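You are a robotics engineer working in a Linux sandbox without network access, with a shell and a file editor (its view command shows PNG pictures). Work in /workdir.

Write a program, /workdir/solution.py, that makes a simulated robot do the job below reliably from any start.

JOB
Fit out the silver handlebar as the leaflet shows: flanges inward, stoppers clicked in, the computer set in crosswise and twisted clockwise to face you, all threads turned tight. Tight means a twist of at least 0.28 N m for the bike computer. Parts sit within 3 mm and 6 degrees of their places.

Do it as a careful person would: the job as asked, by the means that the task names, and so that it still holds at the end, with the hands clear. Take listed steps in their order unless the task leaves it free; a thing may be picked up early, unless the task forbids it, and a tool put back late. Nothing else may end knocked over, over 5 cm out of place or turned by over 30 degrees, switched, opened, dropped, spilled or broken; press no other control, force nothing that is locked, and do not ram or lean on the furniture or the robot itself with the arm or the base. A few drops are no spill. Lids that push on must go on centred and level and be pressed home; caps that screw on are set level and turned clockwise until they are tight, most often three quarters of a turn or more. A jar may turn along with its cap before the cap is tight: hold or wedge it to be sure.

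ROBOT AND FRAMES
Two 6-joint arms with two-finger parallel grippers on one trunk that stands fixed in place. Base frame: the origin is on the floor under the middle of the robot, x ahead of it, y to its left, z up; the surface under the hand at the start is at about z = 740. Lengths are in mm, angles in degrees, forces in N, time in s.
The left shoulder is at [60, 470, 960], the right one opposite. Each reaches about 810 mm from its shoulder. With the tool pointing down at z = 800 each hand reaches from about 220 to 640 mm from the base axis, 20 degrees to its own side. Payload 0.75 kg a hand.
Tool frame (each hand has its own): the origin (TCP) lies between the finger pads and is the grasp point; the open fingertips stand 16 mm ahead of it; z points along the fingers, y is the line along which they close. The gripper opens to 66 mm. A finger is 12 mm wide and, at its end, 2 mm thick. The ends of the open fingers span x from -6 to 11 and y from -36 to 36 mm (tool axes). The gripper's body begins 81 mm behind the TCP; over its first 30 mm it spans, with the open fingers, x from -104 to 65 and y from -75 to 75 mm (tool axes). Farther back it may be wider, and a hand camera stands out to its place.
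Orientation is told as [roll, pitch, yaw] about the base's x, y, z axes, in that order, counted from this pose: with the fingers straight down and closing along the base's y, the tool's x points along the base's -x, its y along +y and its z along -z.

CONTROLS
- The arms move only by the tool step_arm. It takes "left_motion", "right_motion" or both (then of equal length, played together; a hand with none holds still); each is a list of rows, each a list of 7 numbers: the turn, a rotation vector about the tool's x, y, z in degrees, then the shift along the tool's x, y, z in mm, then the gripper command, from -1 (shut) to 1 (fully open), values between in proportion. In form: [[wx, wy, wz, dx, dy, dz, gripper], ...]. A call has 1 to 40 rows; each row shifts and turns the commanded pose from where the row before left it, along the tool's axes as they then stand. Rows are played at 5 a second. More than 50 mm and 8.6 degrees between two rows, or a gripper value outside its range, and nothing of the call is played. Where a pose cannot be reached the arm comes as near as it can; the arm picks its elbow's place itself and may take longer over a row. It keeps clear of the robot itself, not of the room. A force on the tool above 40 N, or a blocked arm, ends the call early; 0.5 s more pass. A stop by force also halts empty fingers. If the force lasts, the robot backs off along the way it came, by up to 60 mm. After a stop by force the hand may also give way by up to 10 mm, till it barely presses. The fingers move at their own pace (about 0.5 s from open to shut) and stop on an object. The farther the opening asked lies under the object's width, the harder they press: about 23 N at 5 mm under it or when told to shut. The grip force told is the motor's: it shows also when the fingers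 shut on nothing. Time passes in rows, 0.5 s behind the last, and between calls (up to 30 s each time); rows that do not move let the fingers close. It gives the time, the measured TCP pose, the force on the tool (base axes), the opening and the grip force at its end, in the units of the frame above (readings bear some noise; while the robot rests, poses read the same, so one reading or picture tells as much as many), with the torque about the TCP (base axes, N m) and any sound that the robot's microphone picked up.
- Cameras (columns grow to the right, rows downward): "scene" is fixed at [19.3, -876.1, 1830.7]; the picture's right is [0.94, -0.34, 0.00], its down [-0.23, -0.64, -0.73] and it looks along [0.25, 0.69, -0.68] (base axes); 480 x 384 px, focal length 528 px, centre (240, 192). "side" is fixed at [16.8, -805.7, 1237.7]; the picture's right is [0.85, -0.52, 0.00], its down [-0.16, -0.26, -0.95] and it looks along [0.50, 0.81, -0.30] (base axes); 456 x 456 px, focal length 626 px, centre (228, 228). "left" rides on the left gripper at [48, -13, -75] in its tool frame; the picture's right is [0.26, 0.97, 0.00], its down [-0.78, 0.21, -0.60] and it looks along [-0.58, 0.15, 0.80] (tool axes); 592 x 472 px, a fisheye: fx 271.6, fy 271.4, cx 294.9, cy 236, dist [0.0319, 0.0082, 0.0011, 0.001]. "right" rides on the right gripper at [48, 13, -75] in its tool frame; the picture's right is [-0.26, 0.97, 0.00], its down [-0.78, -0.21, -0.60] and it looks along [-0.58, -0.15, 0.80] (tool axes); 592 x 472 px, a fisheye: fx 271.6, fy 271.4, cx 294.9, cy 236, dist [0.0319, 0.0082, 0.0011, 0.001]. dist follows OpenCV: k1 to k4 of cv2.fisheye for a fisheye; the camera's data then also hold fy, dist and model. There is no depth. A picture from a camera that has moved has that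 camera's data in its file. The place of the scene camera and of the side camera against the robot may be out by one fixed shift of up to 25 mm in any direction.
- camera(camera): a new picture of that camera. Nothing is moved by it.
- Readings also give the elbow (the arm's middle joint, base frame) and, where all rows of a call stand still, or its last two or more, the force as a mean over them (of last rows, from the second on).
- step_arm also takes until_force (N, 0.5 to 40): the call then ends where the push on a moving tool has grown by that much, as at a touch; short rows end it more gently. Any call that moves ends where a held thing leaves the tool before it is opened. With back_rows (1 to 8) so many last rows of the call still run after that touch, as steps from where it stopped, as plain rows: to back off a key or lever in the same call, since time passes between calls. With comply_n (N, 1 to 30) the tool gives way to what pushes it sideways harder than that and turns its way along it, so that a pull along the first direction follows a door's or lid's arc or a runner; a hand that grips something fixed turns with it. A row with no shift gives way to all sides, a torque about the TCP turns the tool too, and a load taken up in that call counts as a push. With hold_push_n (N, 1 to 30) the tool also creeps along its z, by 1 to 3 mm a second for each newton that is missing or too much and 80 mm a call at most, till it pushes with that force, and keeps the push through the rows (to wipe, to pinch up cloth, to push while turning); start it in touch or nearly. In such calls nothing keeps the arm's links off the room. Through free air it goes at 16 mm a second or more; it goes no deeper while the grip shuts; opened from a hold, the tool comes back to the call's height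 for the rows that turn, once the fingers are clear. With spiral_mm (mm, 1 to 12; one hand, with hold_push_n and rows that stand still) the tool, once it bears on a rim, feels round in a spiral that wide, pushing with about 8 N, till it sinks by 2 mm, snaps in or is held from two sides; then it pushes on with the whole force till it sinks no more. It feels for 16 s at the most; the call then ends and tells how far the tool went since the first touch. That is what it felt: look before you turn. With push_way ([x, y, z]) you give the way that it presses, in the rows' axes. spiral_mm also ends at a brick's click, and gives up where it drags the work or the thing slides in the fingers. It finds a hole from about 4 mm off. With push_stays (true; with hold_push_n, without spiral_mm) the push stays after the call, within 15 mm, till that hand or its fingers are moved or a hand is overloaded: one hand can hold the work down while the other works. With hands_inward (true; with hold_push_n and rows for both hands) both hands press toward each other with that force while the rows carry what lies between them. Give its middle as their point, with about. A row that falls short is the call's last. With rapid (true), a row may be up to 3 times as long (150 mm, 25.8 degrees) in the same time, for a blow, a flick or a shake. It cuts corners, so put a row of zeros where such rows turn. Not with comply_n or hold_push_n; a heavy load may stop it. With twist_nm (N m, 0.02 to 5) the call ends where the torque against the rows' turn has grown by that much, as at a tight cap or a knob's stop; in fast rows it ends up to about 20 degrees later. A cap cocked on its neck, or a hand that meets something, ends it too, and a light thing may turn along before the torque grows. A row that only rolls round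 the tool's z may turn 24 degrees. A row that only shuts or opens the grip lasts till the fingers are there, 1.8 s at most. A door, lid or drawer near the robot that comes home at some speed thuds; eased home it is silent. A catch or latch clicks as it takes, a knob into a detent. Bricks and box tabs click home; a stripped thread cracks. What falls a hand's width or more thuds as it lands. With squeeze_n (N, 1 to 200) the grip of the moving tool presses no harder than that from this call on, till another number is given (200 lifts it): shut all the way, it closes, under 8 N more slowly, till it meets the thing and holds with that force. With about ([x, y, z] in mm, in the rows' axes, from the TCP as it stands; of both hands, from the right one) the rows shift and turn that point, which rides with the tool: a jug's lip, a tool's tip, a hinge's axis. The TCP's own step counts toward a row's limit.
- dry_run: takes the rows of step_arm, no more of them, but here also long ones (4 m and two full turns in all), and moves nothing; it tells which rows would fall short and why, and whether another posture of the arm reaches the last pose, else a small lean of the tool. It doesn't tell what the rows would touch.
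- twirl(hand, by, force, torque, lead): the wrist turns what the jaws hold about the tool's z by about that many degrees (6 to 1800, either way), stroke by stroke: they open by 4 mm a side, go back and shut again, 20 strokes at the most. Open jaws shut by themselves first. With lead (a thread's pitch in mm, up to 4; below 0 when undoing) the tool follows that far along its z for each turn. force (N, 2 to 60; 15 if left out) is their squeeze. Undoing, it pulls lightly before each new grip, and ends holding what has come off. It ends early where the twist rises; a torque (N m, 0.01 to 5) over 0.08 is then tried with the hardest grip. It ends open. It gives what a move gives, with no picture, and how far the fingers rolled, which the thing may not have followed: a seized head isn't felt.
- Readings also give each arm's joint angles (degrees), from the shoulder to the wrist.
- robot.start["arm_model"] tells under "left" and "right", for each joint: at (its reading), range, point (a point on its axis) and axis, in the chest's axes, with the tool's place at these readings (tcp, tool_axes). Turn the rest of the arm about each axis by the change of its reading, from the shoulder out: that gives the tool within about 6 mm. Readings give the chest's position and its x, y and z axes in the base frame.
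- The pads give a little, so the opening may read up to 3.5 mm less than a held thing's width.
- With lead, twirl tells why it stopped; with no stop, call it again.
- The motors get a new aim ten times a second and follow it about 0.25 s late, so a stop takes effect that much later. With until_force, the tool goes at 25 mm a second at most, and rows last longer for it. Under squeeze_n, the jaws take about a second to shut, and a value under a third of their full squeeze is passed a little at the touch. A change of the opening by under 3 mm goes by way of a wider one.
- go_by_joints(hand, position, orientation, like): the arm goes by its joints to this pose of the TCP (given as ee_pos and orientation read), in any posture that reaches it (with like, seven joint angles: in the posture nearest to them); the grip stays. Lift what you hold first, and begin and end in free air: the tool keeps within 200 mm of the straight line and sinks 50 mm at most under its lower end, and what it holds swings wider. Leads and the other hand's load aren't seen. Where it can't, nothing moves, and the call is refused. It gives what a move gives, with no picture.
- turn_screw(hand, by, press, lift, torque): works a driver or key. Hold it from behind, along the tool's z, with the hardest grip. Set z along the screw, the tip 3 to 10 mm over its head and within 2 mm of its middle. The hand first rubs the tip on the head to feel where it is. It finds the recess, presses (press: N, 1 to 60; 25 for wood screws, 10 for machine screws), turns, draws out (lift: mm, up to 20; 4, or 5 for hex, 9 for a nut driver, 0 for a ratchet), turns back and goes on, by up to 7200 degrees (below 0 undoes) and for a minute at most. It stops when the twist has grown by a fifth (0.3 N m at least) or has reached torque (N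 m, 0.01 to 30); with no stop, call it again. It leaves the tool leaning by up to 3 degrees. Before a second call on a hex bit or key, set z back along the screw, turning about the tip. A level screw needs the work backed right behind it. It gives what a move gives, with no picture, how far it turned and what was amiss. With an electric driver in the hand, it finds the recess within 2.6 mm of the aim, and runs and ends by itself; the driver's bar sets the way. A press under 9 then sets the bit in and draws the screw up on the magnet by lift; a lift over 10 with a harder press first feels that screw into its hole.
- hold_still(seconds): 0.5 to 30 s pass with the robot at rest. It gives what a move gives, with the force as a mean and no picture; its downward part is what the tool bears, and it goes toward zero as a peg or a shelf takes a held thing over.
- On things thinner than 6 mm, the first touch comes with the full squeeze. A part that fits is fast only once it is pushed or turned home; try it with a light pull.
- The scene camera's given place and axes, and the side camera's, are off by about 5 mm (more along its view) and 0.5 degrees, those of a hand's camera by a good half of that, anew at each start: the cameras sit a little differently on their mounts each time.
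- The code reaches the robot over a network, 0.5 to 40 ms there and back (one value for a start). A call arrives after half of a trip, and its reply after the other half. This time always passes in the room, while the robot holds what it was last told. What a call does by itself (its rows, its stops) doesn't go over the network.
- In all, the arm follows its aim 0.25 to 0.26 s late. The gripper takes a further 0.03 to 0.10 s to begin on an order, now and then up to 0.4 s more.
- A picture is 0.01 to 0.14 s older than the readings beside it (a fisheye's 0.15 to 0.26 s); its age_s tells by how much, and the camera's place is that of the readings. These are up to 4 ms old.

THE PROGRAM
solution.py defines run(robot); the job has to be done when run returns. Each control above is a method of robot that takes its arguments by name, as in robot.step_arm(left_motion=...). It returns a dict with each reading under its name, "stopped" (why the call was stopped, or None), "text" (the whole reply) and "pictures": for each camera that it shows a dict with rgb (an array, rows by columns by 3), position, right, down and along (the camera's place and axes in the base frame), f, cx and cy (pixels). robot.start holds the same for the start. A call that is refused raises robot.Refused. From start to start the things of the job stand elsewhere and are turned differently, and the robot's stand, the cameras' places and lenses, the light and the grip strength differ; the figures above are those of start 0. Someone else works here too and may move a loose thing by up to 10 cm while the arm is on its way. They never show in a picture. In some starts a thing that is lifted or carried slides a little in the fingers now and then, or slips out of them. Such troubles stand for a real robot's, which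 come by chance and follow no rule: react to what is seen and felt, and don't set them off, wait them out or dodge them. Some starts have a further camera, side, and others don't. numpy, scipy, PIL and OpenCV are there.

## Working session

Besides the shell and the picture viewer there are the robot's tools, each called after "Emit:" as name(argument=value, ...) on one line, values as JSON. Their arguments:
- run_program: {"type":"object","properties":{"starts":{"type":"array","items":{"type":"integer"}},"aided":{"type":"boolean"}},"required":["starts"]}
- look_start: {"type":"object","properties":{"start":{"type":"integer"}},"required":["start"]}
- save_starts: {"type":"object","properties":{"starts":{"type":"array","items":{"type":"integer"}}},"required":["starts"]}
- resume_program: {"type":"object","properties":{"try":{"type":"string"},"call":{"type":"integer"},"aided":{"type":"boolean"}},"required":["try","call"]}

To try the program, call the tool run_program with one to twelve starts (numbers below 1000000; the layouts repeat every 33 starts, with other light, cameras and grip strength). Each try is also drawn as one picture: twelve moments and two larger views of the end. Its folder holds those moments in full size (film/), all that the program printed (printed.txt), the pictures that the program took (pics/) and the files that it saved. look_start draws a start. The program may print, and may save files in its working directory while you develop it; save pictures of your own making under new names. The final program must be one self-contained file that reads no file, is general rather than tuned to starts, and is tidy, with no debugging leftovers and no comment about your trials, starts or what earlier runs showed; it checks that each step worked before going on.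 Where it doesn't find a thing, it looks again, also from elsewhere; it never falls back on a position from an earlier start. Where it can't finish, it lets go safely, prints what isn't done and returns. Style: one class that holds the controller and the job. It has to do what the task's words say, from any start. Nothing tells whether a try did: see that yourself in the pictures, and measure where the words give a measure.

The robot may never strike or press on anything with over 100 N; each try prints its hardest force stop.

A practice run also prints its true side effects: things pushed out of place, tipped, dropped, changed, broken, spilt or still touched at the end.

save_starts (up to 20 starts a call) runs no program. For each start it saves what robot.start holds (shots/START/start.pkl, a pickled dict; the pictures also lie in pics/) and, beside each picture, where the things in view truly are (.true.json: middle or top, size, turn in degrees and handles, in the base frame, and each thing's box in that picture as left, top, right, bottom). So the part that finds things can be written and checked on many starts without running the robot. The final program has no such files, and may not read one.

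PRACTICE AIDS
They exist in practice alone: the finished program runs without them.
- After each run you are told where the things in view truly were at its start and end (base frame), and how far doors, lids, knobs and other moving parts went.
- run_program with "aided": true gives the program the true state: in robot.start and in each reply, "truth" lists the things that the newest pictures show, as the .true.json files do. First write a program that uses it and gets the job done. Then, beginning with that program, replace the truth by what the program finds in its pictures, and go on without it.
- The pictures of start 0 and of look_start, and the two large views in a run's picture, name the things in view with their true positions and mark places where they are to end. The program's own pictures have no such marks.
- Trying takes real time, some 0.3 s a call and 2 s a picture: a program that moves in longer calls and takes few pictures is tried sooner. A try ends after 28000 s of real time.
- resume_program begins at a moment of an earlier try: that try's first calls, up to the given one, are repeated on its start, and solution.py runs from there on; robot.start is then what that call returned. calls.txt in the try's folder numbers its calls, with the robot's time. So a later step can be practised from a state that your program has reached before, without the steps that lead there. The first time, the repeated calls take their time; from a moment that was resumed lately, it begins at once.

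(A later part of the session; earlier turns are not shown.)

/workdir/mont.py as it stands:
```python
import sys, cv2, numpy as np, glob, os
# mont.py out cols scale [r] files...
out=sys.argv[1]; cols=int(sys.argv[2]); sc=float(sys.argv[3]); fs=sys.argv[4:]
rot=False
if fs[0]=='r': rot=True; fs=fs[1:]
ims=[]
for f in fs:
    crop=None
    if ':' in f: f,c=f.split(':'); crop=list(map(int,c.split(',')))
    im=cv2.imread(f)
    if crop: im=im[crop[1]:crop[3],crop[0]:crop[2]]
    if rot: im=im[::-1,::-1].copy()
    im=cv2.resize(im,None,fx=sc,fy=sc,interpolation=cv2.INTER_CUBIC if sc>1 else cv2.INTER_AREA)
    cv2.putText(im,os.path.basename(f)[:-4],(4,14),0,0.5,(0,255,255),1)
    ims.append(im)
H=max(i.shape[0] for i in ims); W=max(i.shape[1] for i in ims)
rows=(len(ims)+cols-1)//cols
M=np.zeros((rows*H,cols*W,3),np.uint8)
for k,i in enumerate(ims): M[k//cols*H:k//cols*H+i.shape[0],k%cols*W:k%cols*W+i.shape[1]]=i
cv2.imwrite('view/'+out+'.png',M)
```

Emit:
run_program(starts=[700009,700007,700018,700005,700008,700013])

```text
start 700009: the program ran to its end; ended at 639 s after 479 calls; force stops 0; side effects: none; picture: runs/079_start700009/film.png
truly, at the start (base frame, mm): lock collar middle [271.0, 202.0, 772.0], turned -174.0 degrees; lock collar middle [295.0, 15.0, 772.0], turned 7.0 degrees; flanged grip middle [283.0, 108.0, 772.0], turned 3.0 degrees; lock collar middle [345.0, -232.0, 772.0], turned 175.0 degrees; lock collar middle [334.0, -419.0, 772.0], turned -4.0 degrees; flanged grip middle [340.0, -326.0, 772.0], turned -8.0 degrees; bar end stopper middle [428.0, 297.0, 753.0], turned 151.0 degrees; bar end stopper middle [275.0, -159.0, 753.0], turned -27.0 degrees; bike computer middle [446.0, -284.0, 750.0], turned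 22.0 degrees; left grip rest middle [288.0, 71.0, 756.0], turned -83.0 degrees; right grip rest middle [337.0, -363.0, 756.0], turned -94.0 degrees; handlebar leaflet middle [667.0, -101.0, 873.0], turned -93.0 degrees
truly, at the end (base frame, mm): lock collar middle [477.0, 116.0, 865.0], turned 6.0 degrees; lock collar middle [465.0, 238.0, 865.0], turned 6.0 degrees; flanged grip middle [471.0, 177.0, 865.0], turned -174.0 degrees; lock collar middle [477.0, -346.0, 865.0], turned -6.0 degrees; lock collar middle [464.0, -469.0, 865.0], turned 174.0 degrees; flanged grip middle [471.0, -408.0, 865.0], turned 174.0 degrees; bar end stopper middle [464.0, 239.0, 865.0], turned -174.0 degrees; bar end stopper middle [464.0, -469.0, 865.0], turned 174.0 degrees; bike computer middle [568.0, -115.0, 887.0], turned -90.0 degrees; cassette lockring middle [298.0, 572.0, 765.0], turned -90.0 degrees; right grip rest middle [336.0, -363.0, 756.0], turned -94.0 degrees; finned pad middle [400.0, -661.0, 771.0], turned -90.0 degrees; finned pad middle [400.0, -713.0, 771.0], turned -90.0 degrees; spacer board middle [370.0, 700.0, 754.0], turned -90.0 degrees; pad board middle [400.0, -685.0, 752.0], turned -90.0 degrees
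Fitted the right inner collar.
Fitted the right grip.
Fitted the right outer collar.
Trouble: the stopper is not where it was.
Fitted the right stopper.
Fitted the left inner collar.
Fitted the left grip.
Fitted the left outer collar.
Fitted the left stopper.
Fitted the computer.

start 700007: the program ran to its end; ended at 675 s after 501 calls; force stops 0; side effects: none; picture: runs/079_start700007/film.png
truly, at the start (base frame, mm): lock collar middle [406.0, 225.0, 772.0], turned 171.0 degrees; lock collar middle [380.0, 39.0, 772.0], turned -8.0 degrees; flanged grip middle [393.0, 131.0, 772.0], turned -12.0 degrees; lock collar middle [440.0, -219.0, 772.0], turned -175.0 degrees; lock collar middle [462.0, -406.0, 772.0], turned 7.0 degrees; flanged grip middle [451.0, -313.0, 772.0], turned 2.0 degrees; bar end stopper middle [464.0, 304.0, 753.0], turned 92.0 degrees; bar end stopper middle [354.0, -349.0, 753.0], turned 9.0 degrees; bike computer middle [367.0, -123.0, 750.0], turned -35.0 degrees; left grip rest middle [388.0, 95.0, 756.0], turned -98.0 degrees; right grip rest middle [456.0, -350.0, 756.0], turned -83.0 degrees
truly, at the end (base frame, mm): lock collar middle [577.0, 116.0, 865.0], turned 6.0 degrees; lock collar middle [564.0, 238.0, 865.0], turned 6.0 degrees; flanged grip middle [571.0, 177.0, 865.0], turned 6.0 degrees; lock collar middle [577.0, -346.0, 865.0], turned -6.0 degrees; lock collar middle [564.0, -468.0, 865.0], turned 174.0 degrees; flanged grip middle [571.0, -407.0, 865.0], turned -6.0 degrees; bar end stopper middle [564.0, 239.0, 865.0], turned -174.0 degrees; bar end stopper middle [564.0, -469.0, 865.0], turned 174.0 degrees; bike computer middle [668.0, -115.0, 887.0], turned -90.0 degrees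; cassette lockring middle [398.0, 572.0, 765.0], turned -90.0 degrees; right grip rest middle [454.0, -350.0, 756.0], turned -83.0 degrees; finned pad middle [500.0, -661.0, 771.0], turned -90.0 degrees; sprocket spacer middle [550.0, 556.0, 767.0], turned -90.0 degrees; sprocket spacer middle [550.0, 628.0, 767.0], turned -90.0 degrees; finned pad middle [500.0, -713.0, 771.0], turned -90.0 degrees; spacer board middle [470.0, 700.0, 754.0], turned -90.0 degrees
Fitted the right inner collar.
Fitted the right grip.
Fitted the right outer collar.
Fitted the right stopper.
Fitted the left inner collar.
Fitted the left grip.
Fitted the left outer collar.
Fitted the left stopper.
Trouble: the computer is not where it was.
Fitted the computer.

start 700018: the program ran to its end; ended at 576 s after 438 calls; force stops 0; side effects: none; picture: runs/079_start700018/film.png
truly, at the start (base frame, mm): lock collar middle [441.0, 285.0, 772.0], turned -154.0 degrees; lock collar middle [526.0, 117.0, 772.0], turned 27.0 degrees; flanged grip middle [484.0, 201.0, 772.0], turned 22.0 degrees; lock collar middle [437.0, -203.0, 772.0], turned -174.0 degrees; lock collar middle [461.0, -389.0, 772.0], turned 7.0 degrees; flanged grip middle [449.0, -296.0, 772.0], turned 3.0 degrees; bar end stopper middle [348.0, 110.0, 753.0], turned -38.0 degrees; bar end stopper middle [403.0, -531.0, 753.0], turned -138.0 degrees; bike computer middle [432.0, -57.0, 750.0], turned -41.0 degrees; left grip rest middle [501.0, 168.0, 756.0], turned -63.0 degrees; right grip rest middle [454.0, -333.0, 756.0], turned -83.0 degrees
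truly, at the end (base frame, mm): lock collar middle [577.0, 116.0, 865.0], turned 6.0 degrees; lock collar middle [564.0, 239.0, 865.0], turned 7.0 degrees; flanged grip middle [571.0, 177.0, 865.0], turned 6.0 degrees; lock collar middle [577.0, -346.0, 865.0], turned -6.0 degrees; lock collar middle [564.0, -468.0, 865.0], turned -1.0 degrees; flanged grip middle [571.0, -407.0, 865.0], turned 174.0 degrees; bar end stopper middle [564.0, 239.0, 865.0], turned 6.0 degrees; bar end stopper middle [564.0, -469.0, 865.0], turned 174.0 degrees; bike computer middle [668.0, -115.0, 887.0], turned -88.0 degrees; cassette lockring middle [398.0, 572.0, 765.0], turned -90.0 degrees; eleven tooth sprocket middle [398.0, 657.0, 766.0], turned -90.0 degrees; right grip rest middle [451.0, -333.0, 756.0], turned -83.0 degrees; finned pad middle [500.0, -661.0, 771.0], turned -90.0 degrees; twelve tooth sprocket middle [398.0, 742.0, 765.0], turned -90.0 degrees; spacer board middle [470.0, 700.0, 754.0], turned -90.0 degrees; finned pad middle [500.0, -713.0, 771.0], turned -90.0 degrees
Fitted the right inner collar.
Fitted the right grip.
Fitted the right outer collar.
Fitted the right stopper.
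Fitted the left inner collar.
Fitted the left grip.
Fitted the left outer collar.
Fitted the left stopper.
Fitted the computer.

start 700005: the program ran to its end; ended at 581 s after 427 calls; force stops 0; side effects: none; picture: runs/079_start700005/film.png
truly, at the start (base frame, mm): lock collar middle [421.0, 239.0, 772.0], turned 156.0 degrees; lock collar middle [349.0, 66.0, 772.0], turned -23.0 degrees; flanged grip middle [385.0, 152.0, 772.0], turned -27.0 degrees; lock collar middle [400.0, -158.0, 772.0], turned 179.0 degrees; lock collar middle [400.0, -346.0, 772.0], turned 0.0 degrees; flanged grip middle [400.0, -253.0, 772.0], turned -4.0 degrees; bar end stopper middle [497.0, 60.0, 753.0], turned 2.0 degrees; bar end stopper middle [464.0, -264.0, 753.0], turned -67.0 degrees; bike computer middle [309.0, -197.0, 750.0], turned -154.0 degrees; left grip rest middle [370.0, 118.0, 756.0], turned -113.0 degrees; right grip rest middle [400.0, -290.0, 756.0], turned -90.0 degrees; handlebar leaflet middle [711.0, 7.0, 873.0], turned -100.0 degrees
truly, at the end (base frame, mm): lock collar middle [527.0, 166.0, 865.0], turned 6.0 degrees; lock collar middle [514.0, 288.0, 865.0], turned 6.0 degrees; flanged grip middle [521.0, 227.0, 865.0], turned 6.0 degrees; lock collar middle [527.0, -296.0, 865.0], turned -6.0 degrees; lock collar middle [514.0, -418.0, 865.0], turned -6.0 degrees; flanged grip middle [521.0, -357.0, 865.0], turned 174.0 degrees; bar end stopper middle [514.0, 289.0, 865.0], turned -174.0 degrees; bar end stopper middle [514.0, -419.0, 865.0], turned 174.0 degrees; bike computer middle [618.0, -65.0, 887.0], turned -90.0 degrees; cassette lockring middle [348.0, 622.0, 765.0], turned -90.0 degrees; finned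 pad middle [450.0, -611.0, 771.0], turned -90.0 degrees; finned pad middle [450.0, -663.0, 771.0], turned -90.0 degrees; eleven tooth sprocket middle [348.0, 707.0, 766.0], turned -90.0 degrees; pad board middle [450.0, -635.0, 752.0], turned -90.0 degrees; right grip rest middle [401.0, -290.0, 756.0], turned -89.0 degrees; twelve tooth sprocket middle [348.0, 792.0, 765.0], turned -90.0 degrees
Fitted the right inner collar.
Fitted the right grip.
Fitted the right outer collar.
Fitted the right stopper.
Fitted the left inner collar.
Fitted the left grip.
Fitted the left outer collar.
Fitted the left stopper.
Fitted the computer.

start 700008: the program ran to its end; ended at 671 s after 516 calls; force stops 0; side effects: none; picture: runs/079_start700008/film.png
truly, at the start (base frame, mm): lock collar middle [457.0, 339.0, 772.0], turned -168.0 degrees; lock collar middle [499.0, 156.0, 772.0], turned 13.0 degrees; flanged grip middle [478.0, 247.0, 772.0], turned 8.0 degrees; lock collar middle [396.0, -120.0, 772.0], turned -173.0 degrees; lock collar middle [423.0, -306.0, 772.0], turned 8.0 degrees; flanged grip middle [410.0, -214.0, 772.0], turned 4.0 degrees; bar end stopper middle [383.0, 53.0, 753.0], turned 12.0 degrees; bar end stopper middle [512.0, -294.0, 753.0], turned -84.0 degrees; bike computer middle [405.0, -43.0, 750.0], turned -169.0 degrees; right grip rest middle [415.0, -251.0, 756.0], turned -82.0 degrees; left grip rest middle [486.0, 211.0, 756.0], turned -77.0 degrees; handlebar leaflet middle [721.0, -152.0, 873.0], turned -90.0 degrees
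truly, at the end (base frame, mm): lock collar middle [577.0, 166.0, 865.0], turned 6.0 degrees; lock collar middle [564.0, 288.0, 865.0], turned 6.0 degrees; flanged grip middle [571.0, 227.0, 865.0], turned 6.0 degrees; lock collar middle [577.0, -296.0, 865.0], turned -6.0 degrees; lock collar middle [564.0, -418.0, 865.0], turned -8.0 degrees; flanged grip middle [571.0, -357.0, 865.0], turned -6.0 degrees; bar end stopper middle [564.0, 289.0, 865.0], turned -174.0 degrees; bar end stopper middle [564.0, -419.0, 865.0], turned 174.0 degrees; bike computer middle [668.0, -65.0, 887.0], turned -91.0 degrees; cassette lockring middle [398.0, 622.0, 765.0], turned -90.0 degrees; finned pad middle [500.0, -611.0, 771.0], turned -90.0 degrees; eleven tooth sprocket middle [398.0, 707.0, 766.0], turned -90.0 degrees; finned pad middle [500.0, -663.0, 771.0], turned -90.0 degrees; pad board middle [500.0, -635.0, 752.0], turned -90.0 degrees; right grip rest middle [414.0, -251.0, 756.0], turned -82.0 degrees; spacer board middle [470.0, 750.0, 754.0], turned -90.0 degrees
Fitted the right inner collar.
Fitted the right grip.
Fitted the right outer collar.
Fitted the right stopper.
Fitted the left inner collar.
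Fitted the left grip.
Fitted the left outer collar.
Trouble: the stopper is not where it was.
Fitted the left stopper.
Fitted the computer.

start 700013: the program ran to its end; ended at 636 s after 436 calls; force stops 0; side effects: none; picture: runs/079_start700013/film.png
truly, at the start (base frame, mm): lock collar middle [365.0, 382.0, 772.0], turned 169.0 degrees; lock collar middle [333.0, 197.0, 772.0], turned -10.0 degrees; flanged grip middle [349.0, 289.0, 772.0], turned -14.0 degrees; lock collar middle [428.0, -164.0, 772.0], turned 153.0 degrees; lock collar middle [346.0, -333.0, 772.0], turned -26.0 degrees; flanged grip middle [387.0, -249.0, 772.0], turned -30.0 degrees; bar end stopper middle [253.0, 73.0, 753.0], turned 95.0 degrees; bar end stopper middle [448.0, -88.0, 753.0], turned 100.0 degrees; bike computer middle [295.0, -24.0, 750.0], turned -8.0 degrees; left grip rest middle [342.0, 252.0, 756.0], turned -100.0 degrees; right grip rest middle [371.0, -282.0, 756.0], turned -116.0 degrees; handlebar leaflet middle [624.0, 38.0, 873.0], turned -82.0 degrees
truly, at the end (base frame, mm): lock collar middle [464.0, 338.0, 865.0], turned -174.0 degrees; flanged grip middle [471.0, 277.0, 865.0], turned -174.0 degrees; lock collar middle [477.0, -246.0, 865.0], turned 174.0 degrees; lock collar middle [465.0, -368.0, 865.0], turned -3.0 degrees; flanged grip middle [471.0, -307.0, 865.0], turned 174.0 degrees; bar end stopper middle [464.0, 339.0, 865.0], turned 6.0 degrees; bar end stopper middle [464.0, -369.0, 865.0], turned -6.0 degrees; bike computer middle [568.0, -15.0, 887.0], turned -90.0 degrees; finned pad middle [400.0, -561.0, 771.0], turned -90.0 degrees; finned pad middle [400.0, -613.0, 771.0], turned -90.0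 degrees; pad board middle [400.0, -585.0, 752.0], turned -90.0 degrees; cassette lockring middle [298.0, 672.0, 765.0], turned -90.0 degrees; right grip rest middle [370.0, -282.0, 756.0], turned -116.0 degrees; eleven tooth sprocket middle [298.0, 757.0, 766.0], turned -90.0 degrees; left grip rest middle [344.0, 252.0, 756.0], turned -100.0 degrees; spacer board middle [370.0, 800.0, 754.0], turned -90.0 degrees
Fitted the right inner collar.
Fitted the right grip.
Fitted the right outer collar.
Fitted the right stopper.
Fitted the left inner collar.
Fitted the left grip.
Fitted the left outer collar.
Fitted the left stopper.
Fitted the computer.
```

```bash
cd /workdir; for r in 700018 700013; do ls runs/079_start$r/pics | grep png | tail -n +25 | sed 's/.png//' | tr '\n' ' '; echo; echo; done
```

```text
050_right 054_right 057_right 061_right 064_right 075_right 081_right 093_right 107_right 111_right 114_right 122_right 134_right 152_right 156_right 159_right 167_right 178_right 183_right 196_right 199_right 203_right 212_right 224_right 232_right 237_left 240_left 243_left 247_left 250_left 259_left 267_left 277_left 289_left 292_left 295_left 305_left 311_left 325_left 329_left 332_left 342_left 353_left 358_left 368_left 371_left 374_left 383_left 395_left 403_left 408_right 411_right 414_right 417_right 427_right 433_right 442_right 447_right 464_right 480_right 

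050_right 054_right 057_right 063_right 066_right 077_right 083_right 095_right 108_right 112_right 115_right 124_right 135_right 151_right 154_right 158_right 166_right 176_right 181_right 191_right 194_right 198_right 210_right 219_right 227_right 232_left 235_left 238_left 242_left 245_left 254_left 263_left 273_left 286_left 289_left 292_left 302_left 311_left 323_left 327_left 330_left 337_left 343_left 348_left 358_left 362_left 365_left 372_left 387_left 395_left 399_right 403_right 407_left 410_left 413_left 416_left 426_left 430_left 439_left 446_right 463_right 479_right 
```

```bash
cd /workdir; a=runs/079_start700018/pics; b=runs/079_start700013/pics; c=:170,90,420,290; python3 mont.py a 3 1.8 r $a/183_right.png$c $a/224_right.png$c $a/232_right.png$c; python3 mont.py b 3 0.8 r $b/286_left.png $b/323_left.png $b/395_left.png
```

```text
(no output)
```

View /workdir/view/a.png

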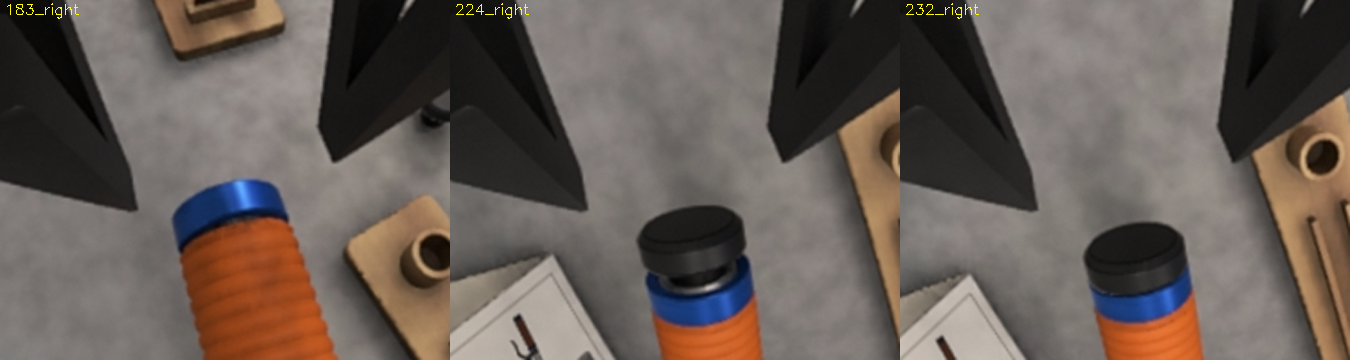

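View /workdir/view/b.png

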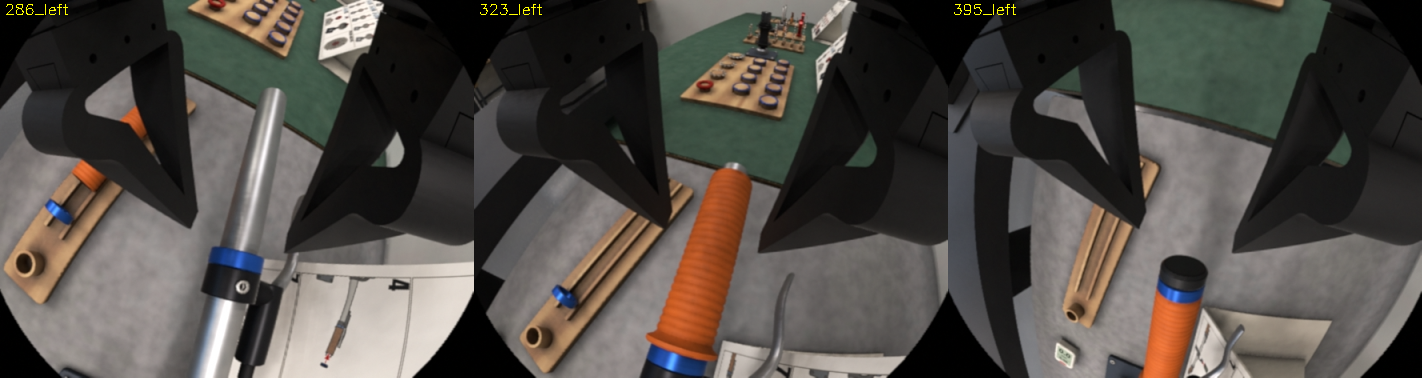

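```bash
cd /workdir; md5sum solution.py final_v4.py runs/079_start700013/solution.py runs/075_start330004/solution.py; grep -n "open(\|pickle\|imwrite\|truth\|^import\|^from" solution.py; cat runs/07[569]_*/printed.txt | grep -v "^Fitted" | sort | uniq -c
```

```text
f02dd9a22d76e3fac1f8d68d380ed2fe  solution.py
f02dd9a22d76e3fac1f8d68d380ed2fe  final_v4.py
f02dd9a22d76e3fac1f8d68d380ed2fe  runs/079_start700013/solution.py
f02dd9a22d76e3fac1f8d68d380ed2fe  runs/075_start330004/solution.py
6:from contextlib import suppress
8:import cv2
9:import numpy as np
10:from scipy.ndimage import gaussian_filter, gaussian_filter1d, label, maximum_filter, maximum_filter1d, minimum_filter1d
11:from scipy.sparse.csgraph import dijkstra
12:from scipy.spatial.transform import Rotation
13:from scipy.special import softmax
      1 Giving up: the handlebar was not found.
      1 Not done: the right inner collar, the right grip, the right outer collar, the right stopper, the left inner collar, the left grip, the left outer collar, the left stopper, the computer.
      1 Trouble: the collar slipped out of the right hand.
      1 Trouble: the computer is not where it was.
      4 Trouble: the stopper is not where it was.
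```

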